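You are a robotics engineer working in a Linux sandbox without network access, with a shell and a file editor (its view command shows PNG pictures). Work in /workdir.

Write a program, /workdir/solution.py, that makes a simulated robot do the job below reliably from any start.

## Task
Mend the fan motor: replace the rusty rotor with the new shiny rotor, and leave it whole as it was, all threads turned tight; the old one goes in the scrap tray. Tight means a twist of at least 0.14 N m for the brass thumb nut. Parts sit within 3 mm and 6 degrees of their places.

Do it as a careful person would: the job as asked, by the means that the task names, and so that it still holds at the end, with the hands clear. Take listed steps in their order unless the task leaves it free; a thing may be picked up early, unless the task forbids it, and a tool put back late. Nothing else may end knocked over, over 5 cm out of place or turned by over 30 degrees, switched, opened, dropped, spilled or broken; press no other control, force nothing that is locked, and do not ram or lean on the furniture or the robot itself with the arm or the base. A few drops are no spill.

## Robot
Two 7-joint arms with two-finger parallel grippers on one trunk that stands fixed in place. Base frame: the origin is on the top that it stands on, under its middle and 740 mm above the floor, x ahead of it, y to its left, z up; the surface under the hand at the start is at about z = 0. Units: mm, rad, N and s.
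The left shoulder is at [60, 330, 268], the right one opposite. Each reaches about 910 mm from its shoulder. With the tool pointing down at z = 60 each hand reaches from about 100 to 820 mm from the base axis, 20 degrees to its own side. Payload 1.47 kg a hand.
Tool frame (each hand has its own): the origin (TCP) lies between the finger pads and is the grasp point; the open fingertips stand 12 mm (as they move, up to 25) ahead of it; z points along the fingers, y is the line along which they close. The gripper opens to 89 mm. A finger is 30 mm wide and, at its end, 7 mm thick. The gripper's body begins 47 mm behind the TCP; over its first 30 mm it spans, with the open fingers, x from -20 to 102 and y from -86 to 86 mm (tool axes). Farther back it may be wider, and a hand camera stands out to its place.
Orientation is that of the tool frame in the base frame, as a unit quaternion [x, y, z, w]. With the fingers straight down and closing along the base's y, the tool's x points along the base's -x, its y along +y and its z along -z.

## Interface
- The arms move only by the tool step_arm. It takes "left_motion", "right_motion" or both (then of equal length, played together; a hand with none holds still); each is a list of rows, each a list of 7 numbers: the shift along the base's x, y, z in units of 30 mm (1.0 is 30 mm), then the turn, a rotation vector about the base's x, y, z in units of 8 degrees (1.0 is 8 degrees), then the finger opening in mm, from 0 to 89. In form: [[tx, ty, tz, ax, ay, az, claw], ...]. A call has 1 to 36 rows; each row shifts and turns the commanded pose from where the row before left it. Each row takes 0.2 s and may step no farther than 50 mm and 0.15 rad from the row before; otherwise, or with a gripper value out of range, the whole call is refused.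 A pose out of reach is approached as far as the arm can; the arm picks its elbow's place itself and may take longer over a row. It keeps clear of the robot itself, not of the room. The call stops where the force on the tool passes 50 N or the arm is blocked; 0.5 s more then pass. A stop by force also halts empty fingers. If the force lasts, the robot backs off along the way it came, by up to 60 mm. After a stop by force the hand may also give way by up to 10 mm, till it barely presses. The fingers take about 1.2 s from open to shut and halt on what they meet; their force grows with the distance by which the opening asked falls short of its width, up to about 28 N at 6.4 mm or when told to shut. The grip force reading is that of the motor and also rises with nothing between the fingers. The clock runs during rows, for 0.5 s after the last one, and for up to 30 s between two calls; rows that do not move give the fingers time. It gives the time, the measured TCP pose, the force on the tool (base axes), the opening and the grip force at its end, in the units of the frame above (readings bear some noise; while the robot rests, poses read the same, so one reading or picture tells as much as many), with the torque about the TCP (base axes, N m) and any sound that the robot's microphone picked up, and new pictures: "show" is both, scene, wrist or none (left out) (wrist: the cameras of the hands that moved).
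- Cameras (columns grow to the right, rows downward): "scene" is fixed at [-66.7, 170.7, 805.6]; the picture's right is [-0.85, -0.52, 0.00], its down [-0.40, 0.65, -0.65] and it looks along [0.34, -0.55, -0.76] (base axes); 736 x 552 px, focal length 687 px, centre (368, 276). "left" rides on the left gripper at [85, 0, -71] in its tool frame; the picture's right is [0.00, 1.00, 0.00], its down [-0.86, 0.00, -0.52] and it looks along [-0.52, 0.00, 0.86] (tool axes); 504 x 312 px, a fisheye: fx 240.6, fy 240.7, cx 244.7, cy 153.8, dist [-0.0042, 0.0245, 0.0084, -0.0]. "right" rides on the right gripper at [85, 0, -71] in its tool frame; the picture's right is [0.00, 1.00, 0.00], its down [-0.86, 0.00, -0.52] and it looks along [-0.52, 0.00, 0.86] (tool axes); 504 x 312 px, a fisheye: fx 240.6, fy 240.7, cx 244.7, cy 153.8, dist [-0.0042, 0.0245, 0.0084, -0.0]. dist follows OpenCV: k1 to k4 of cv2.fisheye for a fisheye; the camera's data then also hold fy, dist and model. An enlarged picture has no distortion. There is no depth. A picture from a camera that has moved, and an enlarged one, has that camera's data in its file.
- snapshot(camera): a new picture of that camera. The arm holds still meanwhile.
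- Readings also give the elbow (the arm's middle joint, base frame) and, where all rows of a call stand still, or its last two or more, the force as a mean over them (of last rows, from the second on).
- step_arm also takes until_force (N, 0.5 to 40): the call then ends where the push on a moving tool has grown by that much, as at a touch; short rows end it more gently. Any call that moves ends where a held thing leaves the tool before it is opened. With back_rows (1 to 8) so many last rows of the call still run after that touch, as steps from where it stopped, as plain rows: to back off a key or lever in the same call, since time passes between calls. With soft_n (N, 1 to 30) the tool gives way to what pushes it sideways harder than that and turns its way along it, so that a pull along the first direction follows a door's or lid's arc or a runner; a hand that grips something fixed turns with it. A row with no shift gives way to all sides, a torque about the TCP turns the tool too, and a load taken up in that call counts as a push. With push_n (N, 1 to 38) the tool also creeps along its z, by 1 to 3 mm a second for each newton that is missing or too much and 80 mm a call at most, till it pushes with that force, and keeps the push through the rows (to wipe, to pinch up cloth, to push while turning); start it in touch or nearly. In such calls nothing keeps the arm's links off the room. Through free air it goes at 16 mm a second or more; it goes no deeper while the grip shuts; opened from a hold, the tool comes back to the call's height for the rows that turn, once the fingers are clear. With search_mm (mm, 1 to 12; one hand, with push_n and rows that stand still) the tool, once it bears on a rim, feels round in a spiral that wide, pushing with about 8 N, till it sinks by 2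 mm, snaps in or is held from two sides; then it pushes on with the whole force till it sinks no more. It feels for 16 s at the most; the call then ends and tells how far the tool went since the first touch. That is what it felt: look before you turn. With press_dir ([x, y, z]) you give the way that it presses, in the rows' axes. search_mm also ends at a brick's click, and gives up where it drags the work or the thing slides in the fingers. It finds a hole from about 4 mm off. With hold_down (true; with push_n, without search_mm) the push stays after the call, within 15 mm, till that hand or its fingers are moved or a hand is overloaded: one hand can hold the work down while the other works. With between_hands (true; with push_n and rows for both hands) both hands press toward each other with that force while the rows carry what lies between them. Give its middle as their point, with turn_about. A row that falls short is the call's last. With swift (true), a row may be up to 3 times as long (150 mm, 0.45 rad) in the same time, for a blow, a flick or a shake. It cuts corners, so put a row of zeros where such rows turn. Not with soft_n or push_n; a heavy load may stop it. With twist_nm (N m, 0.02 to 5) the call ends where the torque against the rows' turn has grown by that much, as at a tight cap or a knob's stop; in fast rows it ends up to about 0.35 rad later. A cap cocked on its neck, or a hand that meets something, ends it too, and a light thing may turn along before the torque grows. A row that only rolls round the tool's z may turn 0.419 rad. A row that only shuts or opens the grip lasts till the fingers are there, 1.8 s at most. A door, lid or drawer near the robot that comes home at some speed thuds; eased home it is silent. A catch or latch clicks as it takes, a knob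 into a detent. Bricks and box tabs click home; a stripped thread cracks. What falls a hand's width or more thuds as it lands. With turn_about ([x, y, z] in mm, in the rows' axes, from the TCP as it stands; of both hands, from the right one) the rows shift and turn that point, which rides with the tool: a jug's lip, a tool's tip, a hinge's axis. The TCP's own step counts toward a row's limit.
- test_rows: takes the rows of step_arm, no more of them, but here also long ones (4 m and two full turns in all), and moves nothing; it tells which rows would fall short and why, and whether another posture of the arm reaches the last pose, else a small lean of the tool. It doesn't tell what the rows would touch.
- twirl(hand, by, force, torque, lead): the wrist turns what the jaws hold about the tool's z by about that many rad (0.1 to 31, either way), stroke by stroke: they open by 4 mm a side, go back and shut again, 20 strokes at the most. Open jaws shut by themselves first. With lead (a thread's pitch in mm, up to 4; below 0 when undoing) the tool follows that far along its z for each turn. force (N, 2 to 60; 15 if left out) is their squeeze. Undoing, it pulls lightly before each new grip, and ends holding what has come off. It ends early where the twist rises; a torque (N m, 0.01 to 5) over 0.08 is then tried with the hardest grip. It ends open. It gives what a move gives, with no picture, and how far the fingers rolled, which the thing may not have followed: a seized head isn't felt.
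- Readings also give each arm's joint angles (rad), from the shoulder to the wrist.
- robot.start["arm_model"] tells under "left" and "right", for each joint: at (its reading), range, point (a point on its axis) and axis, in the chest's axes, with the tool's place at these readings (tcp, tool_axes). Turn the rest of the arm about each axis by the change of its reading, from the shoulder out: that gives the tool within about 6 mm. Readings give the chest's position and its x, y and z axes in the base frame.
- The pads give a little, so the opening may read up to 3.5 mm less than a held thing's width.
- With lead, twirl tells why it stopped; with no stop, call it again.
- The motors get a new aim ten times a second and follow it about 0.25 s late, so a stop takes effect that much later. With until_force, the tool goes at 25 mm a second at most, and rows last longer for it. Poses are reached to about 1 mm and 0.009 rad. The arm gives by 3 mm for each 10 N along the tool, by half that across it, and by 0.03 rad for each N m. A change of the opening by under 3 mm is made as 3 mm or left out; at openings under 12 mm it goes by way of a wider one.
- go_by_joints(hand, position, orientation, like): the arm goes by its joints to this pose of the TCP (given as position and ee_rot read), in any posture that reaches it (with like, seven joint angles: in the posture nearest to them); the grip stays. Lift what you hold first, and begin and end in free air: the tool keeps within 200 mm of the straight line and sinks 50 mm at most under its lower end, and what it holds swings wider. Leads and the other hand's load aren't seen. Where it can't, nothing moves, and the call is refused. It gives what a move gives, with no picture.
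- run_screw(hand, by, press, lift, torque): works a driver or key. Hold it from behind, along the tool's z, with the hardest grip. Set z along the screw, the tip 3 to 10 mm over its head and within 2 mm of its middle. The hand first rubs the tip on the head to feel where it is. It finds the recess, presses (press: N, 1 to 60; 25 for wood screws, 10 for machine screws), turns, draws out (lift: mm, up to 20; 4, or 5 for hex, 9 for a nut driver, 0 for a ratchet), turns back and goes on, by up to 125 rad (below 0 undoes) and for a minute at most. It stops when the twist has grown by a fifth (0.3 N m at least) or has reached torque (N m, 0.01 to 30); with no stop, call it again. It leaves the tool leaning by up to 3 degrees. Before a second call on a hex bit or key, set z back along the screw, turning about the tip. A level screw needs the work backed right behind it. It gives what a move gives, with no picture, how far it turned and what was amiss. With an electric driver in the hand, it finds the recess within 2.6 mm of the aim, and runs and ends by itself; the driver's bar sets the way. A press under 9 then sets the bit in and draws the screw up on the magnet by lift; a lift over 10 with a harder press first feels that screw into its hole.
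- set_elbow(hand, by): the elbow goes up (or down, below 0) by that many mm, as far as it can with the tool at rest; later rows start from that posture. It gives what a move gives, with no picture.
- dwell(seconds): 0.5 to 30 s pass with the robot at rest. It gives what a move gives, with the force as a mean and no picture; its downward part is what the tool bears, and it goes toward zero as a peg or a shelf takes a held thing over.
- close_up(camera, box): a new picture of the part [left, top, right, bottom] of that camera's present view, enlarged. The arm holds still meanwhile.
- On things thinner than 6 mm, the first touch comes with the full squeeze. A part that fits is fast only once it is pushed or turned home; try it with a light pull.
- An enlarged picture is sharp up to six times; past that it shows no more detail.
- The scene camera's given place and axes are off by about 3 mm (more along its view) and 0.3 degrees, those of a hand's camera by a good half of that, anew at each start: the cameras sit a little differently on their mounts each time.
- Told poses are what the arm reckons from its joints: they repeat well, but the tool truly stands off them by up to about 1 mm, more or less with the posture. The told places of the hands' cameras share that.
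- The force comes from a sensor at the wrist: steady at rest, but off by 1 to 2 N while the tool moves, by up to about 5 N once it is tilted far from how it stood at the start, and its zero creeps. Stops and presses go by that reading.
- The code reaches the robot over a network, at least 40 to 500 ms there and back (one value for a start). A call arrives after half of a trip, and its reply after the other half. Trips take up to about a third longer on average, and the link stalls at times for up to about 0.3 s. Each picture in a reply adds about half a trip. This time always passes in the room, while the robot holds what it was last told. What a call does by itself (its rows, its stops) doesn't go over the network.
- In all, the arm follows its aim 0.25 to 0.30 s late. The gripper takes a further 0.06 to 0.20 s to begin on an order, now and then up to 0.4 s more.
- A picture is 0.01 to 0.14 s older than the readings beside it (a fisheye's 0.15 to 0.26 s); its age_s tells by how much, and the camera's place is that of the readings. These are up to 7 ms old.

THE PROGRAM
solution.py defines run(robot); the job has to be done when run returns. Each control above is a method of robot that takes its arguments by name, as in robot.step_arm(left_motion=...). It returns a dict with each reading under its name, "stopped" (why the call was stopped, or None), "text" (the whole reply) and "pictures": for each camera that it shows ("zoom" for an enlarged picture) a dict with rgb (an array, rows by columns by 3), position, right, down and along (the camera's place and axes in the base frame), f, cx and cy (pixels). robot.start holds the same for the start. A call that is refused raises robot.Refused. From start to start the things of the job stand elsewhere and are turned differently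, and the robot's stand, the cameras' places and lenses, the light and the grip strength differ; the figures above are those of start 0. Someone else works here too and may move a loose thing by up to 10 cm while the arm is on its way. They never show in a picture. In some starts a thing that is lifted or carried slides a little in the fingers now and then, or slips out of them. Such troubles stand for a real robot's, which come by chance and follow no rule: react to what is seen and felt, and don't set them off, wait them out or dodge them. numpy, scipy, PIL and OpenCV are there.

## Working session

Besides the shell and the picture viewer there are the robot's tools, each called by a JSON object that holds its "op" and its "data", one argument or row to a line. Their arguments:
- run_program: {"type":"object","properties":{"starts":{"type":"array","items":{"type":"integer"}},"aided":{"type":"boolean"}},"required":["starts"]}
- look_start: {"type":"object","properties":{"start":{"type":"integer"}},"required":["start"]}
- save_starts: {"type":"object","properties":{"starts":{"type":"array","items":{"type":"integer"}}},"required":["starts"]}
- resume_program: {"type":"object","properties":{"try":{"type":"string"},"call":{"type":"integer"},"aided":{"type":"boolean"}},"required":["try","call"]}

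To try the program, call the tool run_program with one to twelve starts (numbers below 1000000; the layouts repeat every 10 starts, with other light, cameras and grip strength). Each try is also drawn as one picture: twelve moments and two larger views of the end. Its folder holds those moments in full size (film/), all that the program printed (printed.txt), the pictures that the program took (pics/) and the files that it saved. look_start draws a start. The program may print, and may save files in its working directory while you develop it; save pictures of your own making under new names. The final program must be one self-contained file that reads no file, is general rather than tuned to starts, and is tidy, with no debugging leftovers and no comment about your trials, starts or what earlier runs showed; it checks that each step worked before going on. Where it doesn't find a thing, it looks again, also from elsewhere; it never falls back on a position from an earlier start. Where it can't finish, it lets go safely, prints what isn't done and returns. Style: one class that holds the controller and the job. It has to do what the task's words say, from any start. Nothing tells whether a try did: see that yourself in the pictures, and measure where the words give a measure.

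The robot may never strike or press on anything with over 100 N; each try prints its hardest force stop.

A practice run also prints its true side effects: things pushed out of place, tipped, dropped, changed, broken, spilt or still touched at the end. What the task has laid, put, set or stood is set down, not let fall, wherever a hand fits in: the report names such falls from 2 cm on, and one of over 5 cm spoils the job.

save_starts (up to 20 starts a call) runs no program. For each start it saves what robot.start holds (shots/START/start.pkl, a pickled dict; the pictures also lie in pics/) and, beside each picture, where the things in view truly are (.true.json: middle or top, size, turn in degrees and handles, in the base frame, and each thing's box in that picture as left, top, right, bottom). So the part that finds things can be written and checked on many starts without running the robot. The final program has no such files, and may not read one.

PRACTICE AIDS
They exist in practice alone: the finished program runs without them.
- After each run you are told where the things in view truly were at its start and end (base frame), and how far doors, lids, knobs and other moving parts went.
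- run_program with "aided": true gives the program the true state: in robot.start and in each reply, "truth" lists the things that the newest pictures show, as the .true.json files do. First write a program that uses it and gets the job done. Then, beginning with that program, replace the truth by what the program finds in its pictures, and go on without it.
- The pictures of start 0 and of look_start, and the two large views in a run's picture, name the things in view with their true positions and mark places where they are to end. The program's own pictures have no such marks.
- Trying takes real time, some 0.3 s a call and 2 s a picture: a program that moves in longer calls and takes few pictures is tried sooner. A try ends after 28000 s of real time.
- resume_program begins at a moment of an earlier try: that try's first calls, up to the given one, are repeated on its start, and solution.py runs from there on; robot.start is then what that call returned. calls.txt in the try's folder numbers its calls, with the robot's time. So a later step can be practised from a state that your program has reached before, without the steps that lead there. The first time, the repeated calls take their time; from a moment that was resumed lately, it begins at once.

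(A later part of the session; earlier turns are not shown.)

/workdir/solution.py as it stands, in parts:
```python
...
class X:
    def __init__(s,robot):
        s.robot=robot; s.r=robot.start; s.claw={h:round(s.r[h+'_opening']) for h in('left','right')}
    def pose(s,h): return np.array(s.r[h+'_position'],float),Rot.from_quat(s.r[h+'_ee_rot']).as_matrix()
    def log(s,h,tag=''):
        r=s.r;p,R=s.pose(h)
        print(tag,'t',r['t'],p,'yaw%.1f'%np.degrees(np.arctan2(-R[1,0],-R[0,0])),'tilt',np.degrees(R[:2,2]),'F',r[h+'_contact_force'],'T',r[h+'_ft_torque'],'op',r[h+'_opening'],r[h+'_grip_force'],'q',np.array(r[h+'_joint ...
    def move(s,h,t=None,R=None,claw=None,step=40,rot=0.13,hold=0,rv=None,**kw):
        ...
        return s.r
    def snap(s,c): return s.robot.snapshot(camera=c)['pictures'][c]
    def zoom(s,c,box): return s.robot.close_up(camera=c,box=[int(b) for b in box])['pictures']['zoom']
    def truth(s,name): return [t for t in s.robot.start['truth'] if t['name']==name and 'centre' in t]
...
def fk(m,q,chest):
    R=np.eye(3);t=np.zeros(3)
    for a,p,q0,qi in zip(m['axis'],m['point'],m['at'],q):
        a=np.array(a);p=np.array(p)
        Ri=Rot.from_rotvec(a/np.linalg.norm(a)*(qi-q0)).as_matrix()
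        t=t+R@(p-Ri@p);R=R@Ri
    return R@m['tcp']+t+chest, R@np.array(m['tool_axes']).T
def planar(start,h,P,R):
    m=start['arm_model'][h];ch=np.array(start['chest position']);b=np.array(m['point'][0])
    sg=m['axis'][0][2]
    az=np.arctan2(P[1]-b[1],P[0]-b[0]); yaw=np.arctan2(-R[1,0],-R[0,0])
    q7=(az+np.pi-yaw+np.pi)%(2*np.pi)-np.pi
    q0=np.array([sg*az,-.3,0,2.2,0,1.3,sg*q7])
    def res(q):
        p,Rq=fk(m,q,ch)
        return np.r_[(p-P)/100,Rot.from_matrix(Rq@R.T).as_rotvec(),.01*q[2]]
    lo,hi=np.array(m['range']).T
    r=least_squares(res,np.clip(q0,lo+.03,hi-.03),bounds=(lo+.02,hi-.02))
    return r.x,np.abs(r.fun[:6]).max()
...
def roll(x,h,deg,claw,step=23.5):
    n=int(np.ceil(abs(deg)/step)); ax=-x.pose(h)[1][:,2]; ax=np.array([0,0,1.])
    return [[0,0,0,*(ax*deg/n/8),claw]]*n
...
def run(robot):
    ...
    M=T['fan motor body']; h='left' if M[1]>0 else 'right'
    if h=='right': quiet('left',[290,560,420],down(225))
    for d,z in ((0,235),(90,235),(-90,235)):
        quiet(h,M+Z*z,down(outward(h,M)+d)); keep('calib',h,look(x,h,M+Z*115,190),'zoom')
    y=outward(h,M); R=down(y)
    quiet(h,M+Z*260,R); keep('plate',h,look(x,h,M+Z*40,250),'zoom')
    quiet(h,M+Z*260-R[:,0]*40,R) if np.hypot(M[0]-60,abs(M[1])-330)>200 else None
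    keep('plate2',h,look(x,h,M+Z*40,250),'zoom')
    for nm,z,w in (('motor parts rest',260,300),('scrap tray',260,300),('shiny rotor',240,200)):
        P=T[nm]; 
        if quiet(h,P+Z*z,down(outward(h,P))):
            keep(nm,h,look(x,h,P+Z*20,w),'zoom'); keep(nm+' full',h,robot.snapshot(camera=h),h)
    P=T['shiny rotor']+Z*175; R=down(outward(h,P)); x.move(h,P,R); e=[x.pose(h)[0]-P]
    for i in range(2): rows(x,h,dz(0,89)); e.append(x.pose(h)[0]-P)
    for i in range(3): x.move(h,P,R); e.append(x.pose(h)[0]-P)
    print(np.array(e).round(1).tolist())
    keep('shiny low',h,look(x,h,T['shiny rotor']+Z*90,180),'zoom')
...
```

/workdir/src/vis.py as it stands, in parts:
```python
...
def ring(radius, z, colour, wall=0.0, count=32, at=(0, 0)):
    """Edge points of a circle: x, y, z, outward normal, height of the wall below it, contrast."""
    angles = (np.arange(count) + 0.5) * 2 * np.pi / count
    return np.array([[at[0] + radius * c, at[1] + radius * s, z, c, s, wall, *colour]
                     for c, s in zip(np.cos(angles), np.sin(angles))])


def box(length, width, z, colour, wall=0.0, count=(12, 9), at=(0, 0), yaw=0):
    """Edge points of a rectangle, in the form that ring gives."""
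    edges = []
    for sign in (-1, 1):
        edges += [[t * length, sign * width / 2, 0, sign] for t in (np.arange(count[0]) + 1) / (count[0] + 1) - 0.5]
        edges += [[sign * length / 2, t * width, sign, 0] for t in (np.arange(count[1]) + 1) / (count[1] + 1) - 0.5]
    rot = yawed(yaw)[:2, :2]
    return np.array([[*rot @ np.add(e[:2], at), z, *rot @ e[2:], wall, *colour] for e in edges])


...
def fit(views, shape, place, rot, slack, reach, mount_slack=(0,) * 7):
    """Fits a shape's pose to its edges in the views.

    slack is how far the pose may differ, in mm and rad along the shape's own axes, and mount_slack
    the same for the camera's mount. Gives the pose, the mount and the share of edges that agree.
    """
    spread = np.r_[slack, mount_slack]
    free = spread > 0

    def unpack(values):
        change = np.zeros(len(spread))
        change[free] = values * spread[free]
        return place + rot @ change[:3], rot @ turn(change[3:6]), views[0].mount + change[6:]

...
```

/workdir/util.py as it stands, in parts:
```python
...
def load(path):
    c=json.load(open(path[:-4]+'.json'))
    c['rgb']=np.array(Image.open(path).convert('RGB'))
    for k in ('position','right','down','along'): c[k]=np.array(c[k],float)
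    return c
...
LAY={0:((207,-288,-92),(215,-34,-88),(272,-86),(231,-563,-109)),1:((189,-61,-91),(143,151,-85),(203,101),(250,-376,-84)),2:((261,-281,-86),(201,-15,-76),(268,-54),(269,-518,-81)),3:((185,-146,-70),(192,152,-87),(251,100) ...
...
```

View /workdir/tmp/a.png

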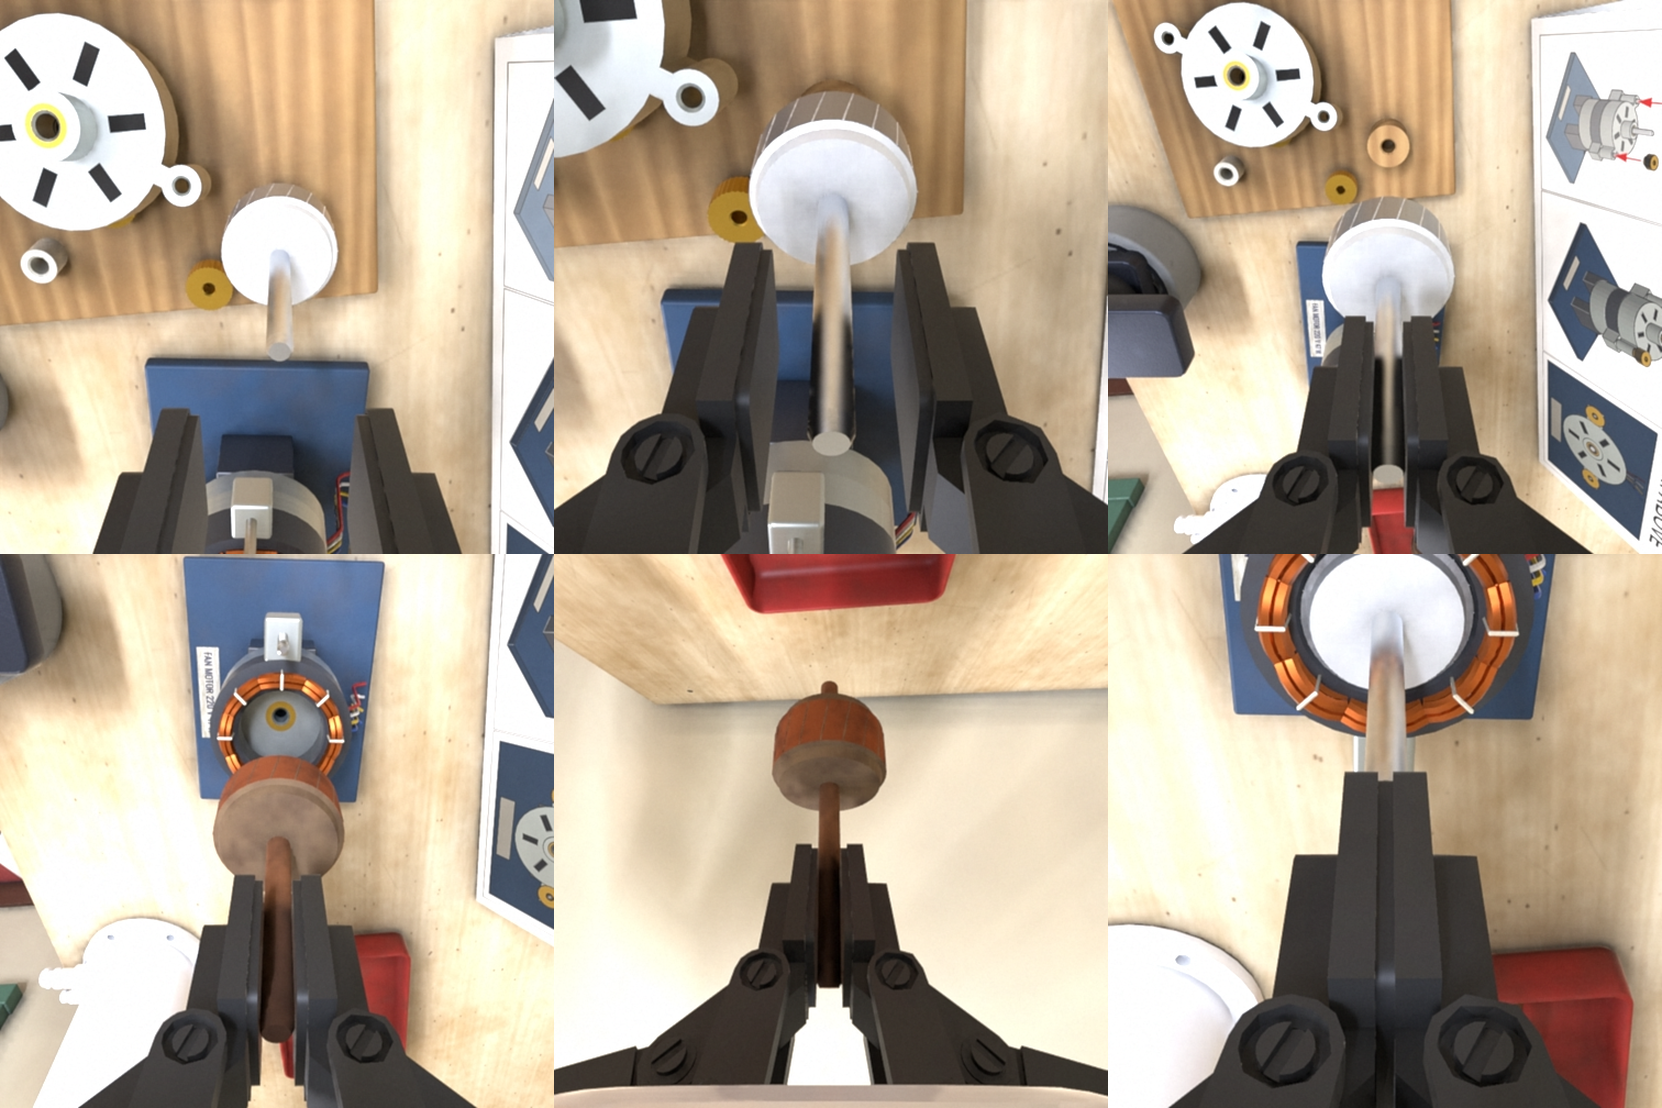

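```bash
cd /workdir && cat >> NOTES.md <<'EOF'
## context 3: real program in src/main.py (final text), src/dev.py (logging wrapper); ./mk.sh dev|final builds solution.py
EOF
cat > src/main.py <<'EOF'
"""Mends the fan motor: swaps the rusty rotor for the shiny one and closes the motor again.

One hand does the work and finds every part with its own camera, by fitting edge models.
Lengths are in mm, headings in degrees; a part's frame has its origin under its middle.
"""
from types import SimpleNamespace

import cv2
import numpy as np
from scipy.optimize import least_squares
from scipy.spatial.transform import Rotation

UP = np.array([0.0, 0.0, 1.0])


def turn(rotvec):
    return Rotation.from_rotvec(rotvec).as_matrix()


def rotvec_of(rot):
    return Rotation.from_matrix(rot).as_rotvec()


def yawed(degrees):
    return turn(UP * np.radians(degrees))


def yaw_of(rot):
    return np.degrees(np.arctan2(rot[1, 0], rot[0, 0]))


def wrap(degrees, period=360):
    return (degrees + period / 2) % period - period / 2


def pointing_down(heading):
    """The tool's orientation with its fingers down and its camera toward the heading."""
    return yawed(heading) @ np.diag([1.0, -1.0, -1.0])


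def at_height(place, z):
    return np.array([place[0], place[1], z], float)


def apart(a, b):
    return np.hypot(a[0] - b[0], a[1] - b[1])


# ---------------------------------------------------------------------------------------------
# Edge models

def ring(radius, z, colour, wall=0.0, count=32, at=(0, 0)):
    """Edge points of a circle: x, y, z, outward normal, height of the wall below it, contrast."""
    angles = (np.arange(count) + 0.5) * 2 * np.pi / count
    return np.array([[at[0] + radius * c, at[1] + radius * s, z, c, s, wall, *colour]
                     for c, s in zip(np.cos(angles), np.sin(angles))])


def box(length, width, z, colour, wall=0.0, count=(12, 9), at=(0, 0), yaw=0):
    """Edge points of a rectangle, in the form that ring gives."""
    along, across = ((np.arange(n) + 1) / (n + 1) - 0.5 for n in count)
    sides = [[t * length, sign * width / 2, 0, sign] for sign in (-1, 1) for t in along]
    sides += [[sign * length / 2, t * width, sign, 0] for sign in (-1, 1) for t in across]
    rot = yawed(yaw)[:2, :2]
    return np.array([[*rot @ np.add(side[:2], at), z, *rot @ side[2:], wall, *colour] for side in sides])


def shifted(shape, offset):
    return shape + np.r_[offset, np.zeros(6)]


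# Contrasts: weights on the relative red, green and blue inside an edge against outside it.
DARK, PALE, WOOD = (-0.33, -0.33, -0.33), (-1, 0, 1.3), (1.5, -0.5, -1.5)
BLUE, BRASS, RED = (-1, 0, 1), (0, 1, -1), (1, -1, 0)

STUD_OFFSET, STUD_TOP, SHAFT_TOP = 48, 125, 165
NUT_SEAT, COVER_SEAT, SPACER_SEAT, ROTOR_SEAT = 115, 90, 95, 40
REST_TOP, REST_HALF, SOCKET_OFFSET, SOCKET_SEAT, TRAY_FLOOR = 10, 100, 55, 12, 4

PLATE = box(159.4, 119.2, 10.5, BLUE, wall=10)
REST = box(2 * REST_HALF, 2 * REST_HALF, REST_TOP, WOOD, wall=10, count=(9, 9))
SOCKET = ring(4.5, 30, DARK, count=12)
TRAY = box(180, 130, 32, RED, wall=32, count=(8, 6))
NUT = np.vstack([ring(10.75, 14.5, BRASS, wall=9), ring(2.8, 14.5, DARK, count=10)])
SLOTS = np.vstack([box(13.9, 5.9, 25.2, DARK, count=(3, 1), at=(24, 0), yaw=yaw) for yaw in range(30, 360, 60)])
EARS = np.vstack([ring(radius, 25, colour, count=10, at=(x, 0))
                  for x in (-STUD_OFFSET, STUD_OFFSET) for radius, colour in ((7.5, PALE), (3.4, DARK))])
COVER = np.vstack([SLOTS, EARS, ring(7.3, 42.3, BRASS, count=12)])
SPACER = np.vstack([ring(7.9, 16, PALE, wall=16, count=24), ring(4.7, 16, DARK, count=12)])
ROTOR = ring(21.8, 51.5, PALE, count=40)
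LYING_ROTOR = box(32, 42, 26, BRASS, count=(5, 6))
MOTOR_TOP = np.vstack([shifted(SLOTS, (0, 0, COVER_SEAT)),
                       *(shifted(NUT, (x, 0, NUT_SEAT)) for x in (-STUD_OFFSET, STUD_OFFSET))])


# ---------------------------------------------------------------------------------------------
# Vision. A view is a picture with its camera; its mount is the measured error of the camera's
# told place and axes.

def make_view(picture, mount):
    return SimpleNamespace(cam=picture, mount=mount, rgb=picture['rgb'].astype(np.float32) + 12,
                           eye=np.array(picture['position'], float),
                           axes=np.array([picture[key] for key in ('right', 'down', 'along')], float))


def project(view, points, mount=None):
    cam, mount = view.cam, view.mount if mount is None else mount
    local = ((points - view.eye) @ view.axes.T - mount[:3]) @ turn(mount[3:])
    if cam.get('model') == 'fisheye':
        off = np.maximum(np.hypot(local[..., 0], local[..., 1]), 1e-6)
        angle = np.arctan2(off, local[..., 2])
        scale = angle * np.polyval([*cam['dist'][::-1], 1], angle ** 2) / off
    else:
        scale = 1 / np.maximum(local[..., 2], 1e-6)
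    return local[..., :2] * (scale * cam['f'])[..., None] + [cam['cx'], cam['cy']]


def colours(view, points):
    """The colours at a two-dimensional array of points, NaN outside the picture."""
    pixels = (project(view, points) - 0.5).astype(np.float32)
    return cv2.remap(view.rgb, pixels, None, cv2.INTER_LINEAR, borderValue=(np.nan,) * 3)


def level_grid(centre, half, step):
    axes = [c + step * np.arange(-h, h + 1) for c, h in zip(centre, half)]
    return np.stack(np.broadcast_arrays(axes[0][:, None], axes[1], centre[2]), -1)


def search(view, shape, centre, reach, step, yaws=(0,)):
    """Finds the best match of an upright shape at the centre's height: place, turn and score."""
    pad = int(np.hypot(shape[:, 0], shape[:, 1]).max() / step) + 4
    half = (np.broadcast_to(reach, 2) / step).astype(int)
    grid, layers = level_grid(centre, half + pad, step), {}

    def window(array, offset):
        i, j = np.round(offset / step).astype(int) + pad
        return array[i:i + 2 * half[0] + 1, j:j + 2 * half[1] + 1]

    def contrast(point, normal, z, colour):
        key = (z, *colour)
        if key not in layers:
            layers[key] = np.log(colours(view, grid + z * UP)) @ colour.astype(np.float32)
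        return window(layers[key], point - 1.3 * step * normal) - window(layers[key], point + 1.3 * step * normal)

    places, scores = window(grid, np.zeros(2)), []
    for yaw in yaws:
        rot, total = yawed(yaw)[:2, :2], 0
        for edge in shape:
            point, normal = rot @ edge[:2], rot @ edge[3:5]
            value = contrast(point, normal, edge[2], edge[6:])
            if edge[5]:
                facing = places[..., :2] @ normal < (view.eye[:2] - point) @ normal
                value = np.where(facing, contrast(point, normal, edge[2] - edge[5], edge[6:]), value)
            total = total + np.nan_to_num(np.clip(value / 0.3, -0.5, 1))
        scores.append(total / len(shape))
    k, i, j = np.unravel_index(np.argmax(scores), np.shape(scores))
    return places[i, j].copy(), yawed(yaws[k]), float(scores[k][i, j])


def edges(view, shape, place, rot, mount, reach):
    """Seeks each of a shape's edges within reach along its normal.

    Gives the model points that found one, the pixels found, the vectors that turn a pixel error
    into millimetres across the edge, and the share of the model that lies in the picture.
    """
    view = SimpleNamespace(**{**vars(view), 'mount': mount})
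    points, normals = shape[:, :3].copy(), np.c_[shape[:, 3:5], np.zeros(len(shape))]
    facing = np.sum(((view.eye - place) @ rot - points) * normals, 1) > 0
    points[:, 2] -= facing * shape[:, 5]
    world, outward = place + points @ rot.T, normals @ rot.T
    sideways, pixel = np.cross(rot[:, 2], outward), project(view, world)
    stretch = np.stack([project(view, world + way) - pixel for way in (outward, sideways)], -1)
    gauge = np.linalg.pinv(stretch)[:, 0]
    step = np.median(np.linalg.norm(gauge, axis=1)) / 2
    shifts = np.arange(-int(reach / step) - 8, int(reach / step) + 9) * step
    line = world[:, None] + shifts[:, None] * outward[:, None]
    profile = sum(colours(view, line + k * step * sideways[:, None]) for k in (-3, 0, 3))
    seen = np.isfinite(profile).all((1, 2))
    profile, shifts, each = np.nan_to_num(profile, nan=1), shifts[5:-5], np.arange(len(shape))
    inner, outer = (sum(profile[:, k:k + len(shifts)] for k in ks) for ks in (range(5), range(6, 11)))
    value = np.sum(2 * (inner - outer) / (inner + outer) * shape[:, None, 6:], -1)
    peak = (value >= np.roll(value, 1, 1)) & (value > np.roll(value, -1, 1))
    best = np.argmax((peak * np.tanh(value / 0.4) / (1 + (shifts / reach) ** 2))[:, 3:-3], 1) + 3
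    good = seen & peak[each, best] & (value[each, best] > 0.1)
    near = best[:, None] + np.arange(-3, 4)
    jump = (inner - outer)[each[:, None], near]
    weight = np.sum(jump * jump[:, 3:4], -1)
    weight = np.maximum(weight - 0.75 * weight.max(1, keepdims=True), 1e-9)
    shift = np.sum(weight * shifts[near], 1) / weight.sum(1)
    return points[good], project(view, world + shift[:, None] * outward)[good], gauge[good], seen.mean()


def fit(views, shape, place, rot, slack, reach, mount_slack=(0,) * 6):
    """Fits a shape's pose to its edges in the views.

    slack is how far the pose may be off, in mm and rad along the shape's own axes; mount_slack is
    the same for the camera. Gives the pose, the mount and the share of the edges that agree.
    """
    spread = np.r_[slack, mount_slack]
    free = spread > 0

    def unpack(values):
        change = np.zeros(len(spread))
        change[free] = values * spread[free]
        return place + rot @ change[:3], rot @ turn(change[3:6]), views[0].mount + change[6:]

    def errors(values):
        now_place, now_rot, mount = unpack(values)
        return np.concatenate([np.sum((project(view, now_place + points @ now_rot.T, mount) - pixels) * gauge, 1)
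                               for view, (points, pixels, gauge, _) in zip(views, found)])

    values = np.zeros(free.sum())
    distance = np.linalg.norm(place + rot @ shape[:, :3].mean(0) - views[0].eye)
    grain = max(0.15, 0.5 * distance / views[0].cam['f'])
    for width in (reach, reach / 2, reach / 4, 0):
        width = max(width, 4 * grain)
        found = [edges(view, shape, *unpack(values), width) for view in views]
        for _ in range(4):
            error = errors(values)
            slope = np.array([errors(values + 1e-3 * unit) - error for unit in np.eye(len(values))]) / 1e-3
            weighted = slope / (1 + (4 * error / width) ** 2) / grain ** 2
            values -= np.linalg.solve(weighted @ slope.T + np.eye(len(values)), weighted @ error + values)
    seen = max(sum(f[3] for f in found), 0.6 * len(views)) * len(shape)
    return (*unpack(values), np.sum(np.abs(errors(values)) < 3 * grain) / seen)


def clutter(view, centre, reach):
    """Points of the table around the centre that don't have the colour of wood."""
    step = 6
    grid = level_grid(at_height(centre, 0), [reach // step] * 2, step)
    red, green, blue = cv2.blur(np.log(colours(view, grid)), (2, 2)).transpose(2, 0, 1)
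    warmth, redness, light = (c - np.nanmedian(c) for c in (red - blue, red - green, red))
    wood = (warmth > -0.18) & (warmth < 0.8) & (redness < 0.45) & (light > -0.9)
    return grid[cv2.medianBlur(wood.astype(np.uint8), 3) == 0]


# ---------------------------------------------------------------------------------------------
# The job

def make_part(name, shape, grip, width, opening, height, discs):
    """grip is the TCP's height over the part's foot; discs (x, radius) cover its footprint."""
    return SimpleNamespace(name=name, shape=shape, grip=grip, width=width, opening=opening, height=height,
                           discs=discs, place=None, rot=np.eye(3), heading=None, seat=None, spot=None)


class FanMotorJob:
    TRAVEL_HEIGHT = 280
    NEAREST, FARTHEST = 220, 680    # reach from the shoulder at table height
    ROLL_ROW = 23.5                 # degrees in a row that only rolls
    PITCH = 1.0                     # of the studs' thread
    PRELOAD = 1.0                   # mm by which the hand leads a nut that it turns
    TIGHT = 0.14                    # N m

    def __init__(self, robot):
        self.robot, self.reply = robot, robot.start
        self.hand, self.claw, self.held, self.hold = 'left', 89, None, None
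        self.mount = np.zeros(6)
        self.motor = self.rest = self.tray = self.socket = self.clutter = None
        self.nuts = [make_part(f'{which} nut', NUT, 28, 21.6, 32, 15, [(0, 11)]) for which in ('first', 'second')]
        self.cover = make_part('cover', COVER, 55, 23.5, 40, 42, [(0, 38), (-STUD_OFFSET, 8), (STUD_OFFSET, 8)])
        self.spacer = make_part('spacer', SPACER, 31.4, 15.4, 28, 16, [(0, 8)])
        self.old_rotor = make_part('rusty rotor', None, 115, 7.8, 26, 125, [(0, 22)])
        self.new_rotor = make_part('shiny rotor', ROTOR, 115, 7.8, 26, 125, [(0, 22)])

    # ---- readings

    def reading(self, name):
        return np.array(self.reply[f'{self.hand}_{name}'], float)

    def pose(self):
        return self.reading('position'), Rotation.from_quat(self.reading('ee_rot')).as_matrix()

    def shoulder(self, hand=None):
        return at_height(self.robot.start['arm_model'][hand or self.hand]['point'][0], 0)

    def outward(self, place):
        """The heading from the shoulder to the place: with it the wrist is in the middle of its range."""
        way = place - self.shoulder()
        return np.degrees(np.arctan2(way[1], way[0]))

    def gripping(self, part):
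        return abs(self.reading('opening') - part.width) < 2.5

    # ---- motion

    def row(self, shift=(0, 0, 0), rotvec=(0, 0, 0)):
        return [*map(float, np.divide(shift, 30)), *map(float, np.degrees(rotvec) / 8), self.claw]

    def claw_row(self, opening):
        self.claw = opening
        return self.row()

    def line_rows(self, shift, rotvec=(0, 0, 0), pace=45):
        count = int(max(np.linalg.norm(shift) / pace, np.linalg.norm(rotvec) / 0.14)) + 1
        return [self.row(np.divide(shift, count), np.divide(rotvec, count))] * count

    def roll_rows(self, degrees):
        count = int(abs(degrees) / self.ROLL_ROW) + 1
        return [self.row(rotvec=UP * np.radians(degrees) / count)] * count

    def play(self, rows, **guards):
        """Runs rows on the working hand; tells whether they were stopped."""
        for first in range(0, len(rows), 36):
            self.reply = self.robot.step_arm(**{f'{self.hand}_motion': rows[first:first + 36]}, **guards)
            self.check_hold()
            if self.reply['stopped']:
                return True
        return False

    def check_hold(self):
        if self.held and not self.gripping(self.held):
            raise LookupError(f'the {self.held.name} slipped out of the fingers')

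    def move(self, place, rot=None, pace=45, **guards):
        here, facing = self.pose()
        rotvec = np.zeros(3) if rot is None else rotvec_of(rot @ facing.T)
        return self.play(self.line_rows(place - here, rotvec, pace), **guards)

    def settle(self, place, rot=None):
        """Goes to a pose through free air and takes up the arm's remaining error."""
        for _ in range(3):
            if self.move(place, rot):
                raise RuntimeError('the hand met something on its way')
            if np.linalg.norm(self.pose()[0] - place) < 0.25:
                break
        if np.linalg.norm(self.pose()[0] - place) > 2:
            raise RuntimeError('a place is out of reach')

    def rise(self, height):
        here = self.pose()[0]
        if here[2] < height - 2:
            self.move(at_height(here, height), pace=35)

    def roll_to(self, heading):
        here, facing = self.pose()
        middle = self.outward(here)
        degrees = wrap(heading - middle) - wrap(yaw_of(facing) - middle)
        if abs(degrees) > 8:
            self.play(self.roll_rows(degrees))

    def in_reach(self, poses):
        """Tells whether the arm can go through these poses from where it is."""
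        rows, (here, facing) = [], self.pose()
        for place, rot in poses:
            rows.append(self.row(place - here, rotvec_of(rot @ facing.T)))
            here, facing = place, rot
        return 'every row is in reach' in self.robot.test_rows(**{f'{self.hand}_motion': rows})['text']

    def posture(self, place, rot):
        """Joint angles for a pose, with the elbow in the upright plane through shoulder and tool."""
        model, chest = self.robot.start['arm_model'][self.hand], self.robot.start['chest position']

        def miss(angles):
            spin, shift = np.eye(3), np.array(chest, float)
            for axis, point, told, angle in zip(model['axis'], model['point'], model['at'], angles):
                joint = turn(np.multiply(axis, angle - told))
                spin, shift = spin @ joint, shift + spin @ (point - joint @ point)
            return np.r_[(spin @ model['tcp'] + shift - place) / 100,
                         rotvec_of(spin @ np.transpose(model['tool_axes']) @ rot.T), 0.01 * angles[2]]

        low, high = np.transpose(model['range'])
        outward = self.outward(place)
        guess = [np.radians(outward), -0.3, 0, 2.2, 0, 1.3, np.radians(wrap(outward - yaw_of(rot)))]
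        return least_squares(miss, np.clip(guess, low + 0.03, high - 0.03), bounds=(low + 0.02, high - 0.02)).x

    def travel(self, place, height=TRAVEL_HEIGHT):
        """Goes over a place, high above the things and with the camera outward."""
        self.rise(min(height, self.TRAVEL_HEIGHT))
        place, rot = at_height(place, height), pointing_down(self.outward(place))
        try:
            self.reply = self.robot.go_by_joints(
                hand=self.hand, position=place.tolist(), orientation=Rotation.from_matrix(rot).as_quat().tolist(),
                like=self.posture(place, rot).tolist())
            self.check_hold()
        except self.robot.Refused:
            self.roll_to(self.outward(self.pose()[0]))
            self.move(place, rot, pace=30)
        if np.linalg.norm(self.pose()[0] - place) > 10:
            raise RuntimeError('the arm cannot get to a place')

    def park(self, hand, aside=0):
        """Puts a hand high up before its shoulder; an elbow that stands far out is drawn in first."""
        self.hand, shoulder = hand, self.shoulder(hand)
        if abs(self.reading('elbow')[1]) > abs(shoulder[1]) + 70:
            self.reply = self.robot.set_elbow(hand=hand, by=120)
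        self.travel(shoulder + [300, aside, 0], 420)

    # ---- looking

    def snapshot(self):
        return make_view(self.robot.snapshot(camera=self.hand)['pictures'][self.hand], self.mount)

    def look(self, point, size):
        """An enlarged picture of a region of this size about the point."""
        start, (here, facing) = self.robot.start, self.pose()
        start_rot = Rotation.from_quat(start[f'{self.hand}_ee_rot']).as_matrix()
        point = start[f'{self.hand}_position'] + start_rot @ facing.T @ (point - here)
        view = make_view(start['pictures'][self.hand], self.mount)
        limit = np.array(view.rgb.shape[1::-1])
        half = np.clip(size / 2 * view.cam['f'] / np.linalg.norm(point - view.eye), 42, limit[1] / 2)
        middle = np.clip(project(view, point), half, limit - half)
        corners = [int(round(c)) for c in (*(middle - half), *(middle + half))]
        return make_view(self.robot.close_up(camera=self.hand, box=corners)['pictures']['zoom'], self.mount)

    def find_flat(self, view, shape, centre, reach, period, least):
        """The pose of a large thing on the table, or None."""
        place, rot, score = search(view, shape, at_height(centre, 0), reach, 4, np.arange(0, period, 4))
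        return fit([view], shape, place, rot, (8, 8, 0, 0, 0, 0.1), 8)[:2] if score > least else None

    def follow(self, name, shape, pose, size, period, least):
        """Goes over a large thing and measures its pose anew, wherever nearby it has got to."""
        place, rot = pose
        for aside in ((0, 0, 0), (0, 0, 0), (40, 60, 0), (40, -60, 0)):
            self.travel(place + aside)
            found = fit([self.look(place, size)], shape, place, rot, (4, 4, 0, 0, 0, 0.05), 6)
            if found[3] > least and apart(found[0], place) < 8 and not any(aside):
                return found[:2]
            found = self.find_flat(self.snapshot(), shape, place, 150, period, 0.55)
            if found:
                place, rot = found[0], yawed(yaw_of(rot) + wrap(yaw_of(found[1]) - yaw_of(rot), period))
        raise RuntimeError(f'the {name} is not to be seen')

    def visit_motor(self):
        self.motor = self.follow('motor', PLATE, self.motor, 210, 180, 0.45)

    def visit_rest(self):
        self.rest = self.follow('parts rest', REST, self.rest, 300, 90, 0.45)

    def seat_of(self, part):
        """Where the part belongs in the motor as it now stands."""
        return self.motor[0] + self.motor[1] @ part.seat[0], self.motor[1] @ part.seat[1]

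    def remember_seat(self, part):
        part.seat = self.motor[1].T @ (part.place - self.motor[0]), self.motor[1].T @ part.rot

    def survey(self):
        """Finds motor, rest and tray from both hands, and gives the job to the hand nearer the motor."""
        views = {}
        for hand in ('left', 'right'):
            self.park(hand)
        for self.hand in ('left', 'right'):
            views[self.hand] = self.snapshot()
        seen = [search(view, PLATE, np.array([240.0, 0, 0]), (160, 600), 4, np.arange(0, 180, 4))
                for view in views.values()]
        place = max(seen, key=lambda found: found[2])[0]
        working, idle = sorted(views, key=lambda hand: apart(self.shoulder(hand), place))
        self.hand, view = working, views[working]
        for aside in (0, 100, 200, None):
            middle = at_height((240, place[1]), 0)
            self.motor = self.motor or self.find_flat(view, PLATE, middle, (160, 450), 180, 0.55)
            self.rest = self.rest or self.find_flat(view, REST, middle, (160, 450), 90, 0.7)
            self.tray = self.tray or self.find_flat(view, TRAY, middle, (160, 450), 180, 0.7)
            if self.motor and self.rest and self.tray:
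                break
            if aside is None:
                raise RuntimeError('motor, parts rest and tray are not all to be seen')
            self.travel(self.shoulder() * [1, 1 - aside / 330, 0] + [260, 0, 0], 450)
            view = self.snapshot()
        self.clutter = np.vstack([clutter(views[min(views, key=lambda h: apart(self.shoulder(h), self.rest[0]))],
                                          self.rest[0], 300)])
        side = np.sign(self.shoulder(idle)[1])
        if side * self.rest[0][1] > 40:
            self.park(idle, self.rest[0][1])
        self.hand = working

    def calibrate(self):
        """Measures the camera's mount and the motor together, from three headings."""
        place, rot = self.motor
        self.travel(place, 230)
        views = []
        for twist in (0, -90, 90):
            self.roll_to(self.outward(place) + twist)
            views.append(self.look(at_height(place, NUT_SEAT), 150))
        near = yaw_of(rot) + np.arange(-12, 13, 2)
        guesses = [search(view, MOTOR_TOP, place, 25, 1.5, near) for view in views]
        place, rot = np.mean([guess[0] for guess in guesses], 0), guesses[0][1]
        place, rot, self.mount, share = fit(views, MOTOR_TOP, place, rot, (3, 3, 0, 0, 0, 0.05), 4,
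                                            (1.5, 1.5, 2.5, 0.002, 0.002, 0.002))
        if share < 0.5:
            raise RuntimeError('the top of the motor is not recognised')
        self.motor = place, rot
        for nut, x in zip(self.nuts, (STUD_OFFSET, -STUD_OFFSET)):
            nut.seat = np.array([x, 0, NUT_SEAT]), np.eye(3)
        for part, z in ((self.cover, COVER_SEAT), (self.spacer, SPACER_SEAT), (self.old_rotor, ROTOR_SEAT)):
            part.seat = z * UP, np.eye(3)

    def study_rest(self):
        """Finds the shiny rotor and the empty socket, and chooses a spot for each part that comes off."""
        self.visit_rest()
        view, (place, rot) = self.look(at_height(self.rest[0], 40), 260), self.rest
        corners = [place + rot @ [x, y, 0] for x in (-SOCKET_OFFSET, SOCKET_OFFSET)
                   for y in (-SOCKET_OFFSET, SOCKET_OFFSET)]
        rotors = [search(view, ROTOR, corner + SOCKET_SEAT * UP, 8, 1.5) for corner in corners]
        best = int(np.argmax([found[2] for found in rotors]))
        if rotors[best][2] < 0.4:
            raise RuntimeError('the shiny rotor is not to be seen')
        self.new_rotor.place = rotors[best][0]
        del corners[best]
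        self.socket = max((search(view, SOCKET, corner, 6, 1) for corner in corners), key=lambda found: found[2])[0]
        for part in (self.cover, self.spacer, *self.nuts):
            part.spot = self.choose_spot(part)

    # ---- room for the parts and the hand

    def floor_at(self, place):
        local = (place - self.rest[0]) @ self.rest[1]
        return REST_TOP if np.abs(local[:2]).max() < REST_HALF else 0

    def obstacles(self, part):
        """What stands around, other than the part, as upright cylinders: x, y, radius, top."""
        things = [(self.motor[0], 58, SHAFT_TOP), (self.motor[0], 95, 12), (self.tray[0], 110, 32),
                  (self.socket, 14, 30), (self.shoulder('left'), 70, 400), (self.shoulder('right'), 70, 400),
                  (np.array([25, 0]), 55, 400)]
        if part is not self.new_rotor and self.new_rotor.place[2] < ROTOR_SEAT - 10:
            things += [(self.new_rotor.place, 22, SOCKET_SEAT + 55), (self.new_rotor.place, 5, SOCKET_SEAT + 125)]
        for other in (self.cover, self.spacer, *self.nuts):
            if other is not part and other.spot:
                place, rot = other.spot[:2]
                things += [(place + x * rot[:, 0], radius + 12, place[2] + other.height) for x, radius in other.discs]
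        things += [(point, 3, 400) for point in self.clutter
                   if not self.floor_at(point) and apart(point, self.motor[0]) > 130
                   and apart(point, self.new_rotor.place) > 110]
        return np.array([[place[0], place[1], radius, top] for place, radius, top in things])

    @staticmethod
    def hand_room(tcp, heading, opening, obstacles):
        """The least sideways gap between the hand at this pose and the obstacles that reach up to it."""
        x, y = ((obstacles[:, :2] - tcp[:2]) @ yawed(heading)[:2, :2]).T
        blocks = ((-15, 15, opening / 2 + 12, -26), (-20, 20, opening / 2 + 45, 18), (-20, 102, 86, 47),
                  (-65, 102, 86, 77))
        gaps = [np.where(obstacles[:, 3] > tcp[2] + behind - 4,
                         np.hypot(x - np.clip(x, back, front), y - np.clip(y, -side, side)) - obstacles[:, 2], np.inf)
                for back, front, side, behind in blocks]
        return np.min(gaps)

    def choose_spot(self, part):
        """A free place, on the rest if possible, with the part's turn there and the hand's heading."""
        obstacles = self.obstacles(part)
        grid = level_grid(self.rest[0], (28, 28), 8).reshape(-1, 3)
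        edge = np.abs((grid - self.rest[0]) @ self.rest[1])[:, :2].max(1) - REST_HALF
        reach = np.linalg.norm(grid - self.shoulder(), axis=1)
        on_rest = edge < -part.discs[0][1] - 8
        usable = (on_rest | (edge > max(abs(x) + radius for x, radius in part.discs) + 22)) \
            & (reach > self.NEAREST) & (reach < self.FARTHEST)
        grid[:, 2] = on_rest * REST_TOP
        cost = np.linalg.norm(grid - self.rest[0], axis=1) + 200 * ~on_rest + 0.3 * reach
        in_hand = yaw_of(self.motor[1]) - self.outward(self.motor[0])
        for place in grid[usable][np.argsort(cost[usable])]:
            for twist in (0, 30, -30, 60, -60, 90, -90):
                heading = self.outward(place) + twist
                rot, tcp = yawed(heading + in_hand), place + part.grip * UP
                room = min(np.min(np.linalg.norm(obstacles[:, :2] - (place + x * rot[:, 0])[:2], axis=1)
                                  - obstacles[:, 2]) - radius for x, radius in part.discs)
                if room > 10 and self.hand_room(tcp, heading, part.opening, obstacles) > 10:
                    tool = pointing_down(heading)
                    if self.in_reach([(at_height(place, self.TRAVEL_HEIGHT), tool), (tcp, tool)]):
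                        return place, rot, heading
        raise RuntimeError(f'there is no room to put the {part.name} down')

    # ---- handling

    def sight(self, part, reach):
        """Measures the part's pose from near by; tells whether it is there."""
        size = 2 * max(abs(x) + radius for x, radius in part.discs) + 2 * reach + 20
        view = self.look(part.place + part.shape[:, 2].mean() * UP, size)
        is_cover = part is self.cover
        yaws = yaw_of(part.rot) + (np.arange(-90, 90, 4) if is_cover and reach > 20 else np.zeros(1))
        place, rot, score = search(view, part.shape, part.place, reach, 1.5 if reach > 20 else 0.8, yaws)
        place, rot, _, share = fit([view], part.shape, place, rot, (2, 2, 0, 0, 0, 0.05 * is_cover), 2)
        if score < 0.4 or share < 0.45:
            return False
        part.place, part.rot = place, rot
        return True

    def hover(self, part, heading):
        """Brings the open fingers over the part, just clear of its top."""
        over = part.place + (part.height + 40) * UP
        self.claw = part.opening
        self.roll_to(heading)
        self.move(at_height(over, max(over[2], SHAFT_TOP + 40)), pointing_down(heading))
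        self.move(over)

    def close_on(self, part):
        """Lowers the open fingers round the part and shuts them; tells whether they hold it."""
        tcp, facing = part.place + part.grip * UP, pointing_down(yaw_of(self.pose()[1]))
        self.move(at_height(tcp, self.pose()[0][2]), facing)
        if self.move(tcp, until_force=4):
            return False
        self.settle(tcp, facing)
        self.play([self.claw_row(0), self.row()])
        if not self.gripping(part):
            self.play([self.claw_row(part.opening)])
            return False
        here, facing = self.pose()
        self.held, self.hold = part, (facing.T @ (part.place - here) * [1, 0, 1], facing.T @ part.rot)
        return True

    def release(self):
        part, self.held = self.held, None
        here, facing = self.pose()
        part.place, part.rot = here + facing @ self.hold[0], yawed(yaw_of(facing @ self.hold[1]))
        self.play([self.claw_row(part.opening), self.row()])

    def lift(self, distance):
        """Draws the held part straight up, and fails if it sticks."""
        for _ in range(3):
            goal = self.pose()[0] + distance * UP
            if not self.move(goal, until_force=9):
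                return
            distance = goal[2] - self.pose()[0][2]
        raise RuntimeError(f'the {self.held.name} sticks')

    def take_from_motor(self, part, distance):
        for _ in range(3):
            self.visit_motor()
            part.place, part.rot = self.seat_of(part)
            self.claw = part.opening
            self.move(at_height(part.place, SHAFT_TOP + 35))
            if part.shape is not None:
                if not self.sight(part, 4):
                    continue
                self.remember_seat(part)
            if self.close_on(part):
                return self.lift(distance)
        raise RuntimeError(f'the {part.name} cannot be gripped')

    def pick_up(self, part, distance=12):
        """Takes a part from the rest or the table, wherever nearby it now stands."""
        for _ in range(4):
            self.travel(part.place)
            if not self.sight(part, 12) and not self.sight(part, 115):
                continue
            heading = self.outward(part.place) if part.spot is None else part.spot[2]
            self.hover(part, heading)
            if self.sight(part, 5) and self.close_on(part):
                part.spot = None
                return self.lift(distance)
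        raise RuntimeError(f'the {part.name} cannot be picked up')

    def put_aside(self):
        part = self.held
        self.visit_rest()
        place, _, heading = part.spot
        tcp = place + part.grip * UP
        self.travel(place)
        self.roll_to(heading)
        self.move(tcp + 15 * UP, pointing_down(heading), pace=35)
        self.move(tcp - 4 * UP, pace=3, until_force=2.5)
        self.release()
        part.place[2] = place[2]
        part.spot = part.place, part.rot, heading
        self.rise(self.TRAVEL_HEIGHT)

    def check_in_hand(self):
        """Measures how the held part sits between the fingers."""
        part, (here, facing) = self.held, self.pose()
        place, rot = here + facing @ self.hold[0], facing @ self.hold[1]
        size = 2 * max(abs(x) + radius for x, radius in part.discs) + 25
        view = self.look(place + part.shape[:, 2].mean() * UP, size)
        place, rot, _, share = fit([view], part.shape, place, rot, (1, 1, 0, 0, 0, 0.03 * (part is self.cover)), 2)
        return place, rot, share

    def lower_into(self, place, rot, entry, heading):
        """Lowers the held part to this pose from its entry height; gives how far short it stopped."""
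        part = self.held
        if part is self.cover:
            heading = yaw_of(rot @ self.hold[1].T)
        facing = pointing_down(heading)
        tcp = place - facing @ self.hold[0]
        self.roll_to(heading)
        self.move(at_height(tcp, self.TRAVEL_HEIGHT - 5), facing)
        self.settle(tcp + (entry + 5) * UP, facing)
        self.move(tcp - 2 * UP, pace=4, until_force=4)
        return self.pose()[0][2] - tcp[2]

    def put_in_motor(self, part, entry):
        self.visit_motor()
        self.check_in_hand()
        place, rot = self.seat_of(part)
        short = self.lower_into(place, rot, entry, self.outward(place))
        if abs(short) > 2:
            raise RuntimeError(f'the {part.name} does not go home')
        self.release()
        self.move(at_height(self.pose()[0], SHAFT_TOP + 35), pace=20)
        if part is not self.spacer:
            self.sight(part, 4)

    # ---- the nuts

    def stroke_range(self, nut):
        """How far the hand can roll to either side at the nut."""
        tcp, middle = nut.place + nut.grip * UP, self.outward(nut.place)
        for half in (140, 120, 100, 80, 60):
            if self.in_reach([(tcp, pointing_down(middle + twist)) for twist in (0, -half, 0, half)]):
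                return half
        raise RuntimeError(f'the hand cannot turn at the {nut.name}')

    def regrip(self, nut, degrees, shift):
        """Lets go of the nut and rolls back; gives the force and torque of the empty hand."""
        self.held = None
        self.play([self.claw_row(nut.opening - 2), self.row(shift * UP), *self.roll_rows(degrees)])
        return self.reading('contact_force')[2], self.reading('ft_torque')[2]

    def unscrew(self, nut):
        for _ in range(3):
            self.visit_motor()
            nut.place, nut.rot = self.seat_of(nut)
            half = self.stroke_range(nut)
            self.claw = nut.opening
            self.move(at_height(nut.place, SHAFT_TOP + 15))
            if not self.sight(nut, 4):
                continue
            self.remember_seat(nut)
            self.roll_to(self.outward(nut.place) - half)
            zero = self.reading('contact_force')[2]
            if self.close_on(nut):
                break
        else:
            raise RuntimeError(f'the {nut.name} cannot be gripped')
        advance = self.PITCH * 2 * half / 360
        for _ in range(int(11 / advance)):
            self.play([self.claw_row(0), self.row((advance + self.PRELOAD) * UP), *self.roll_rows(2 * half),
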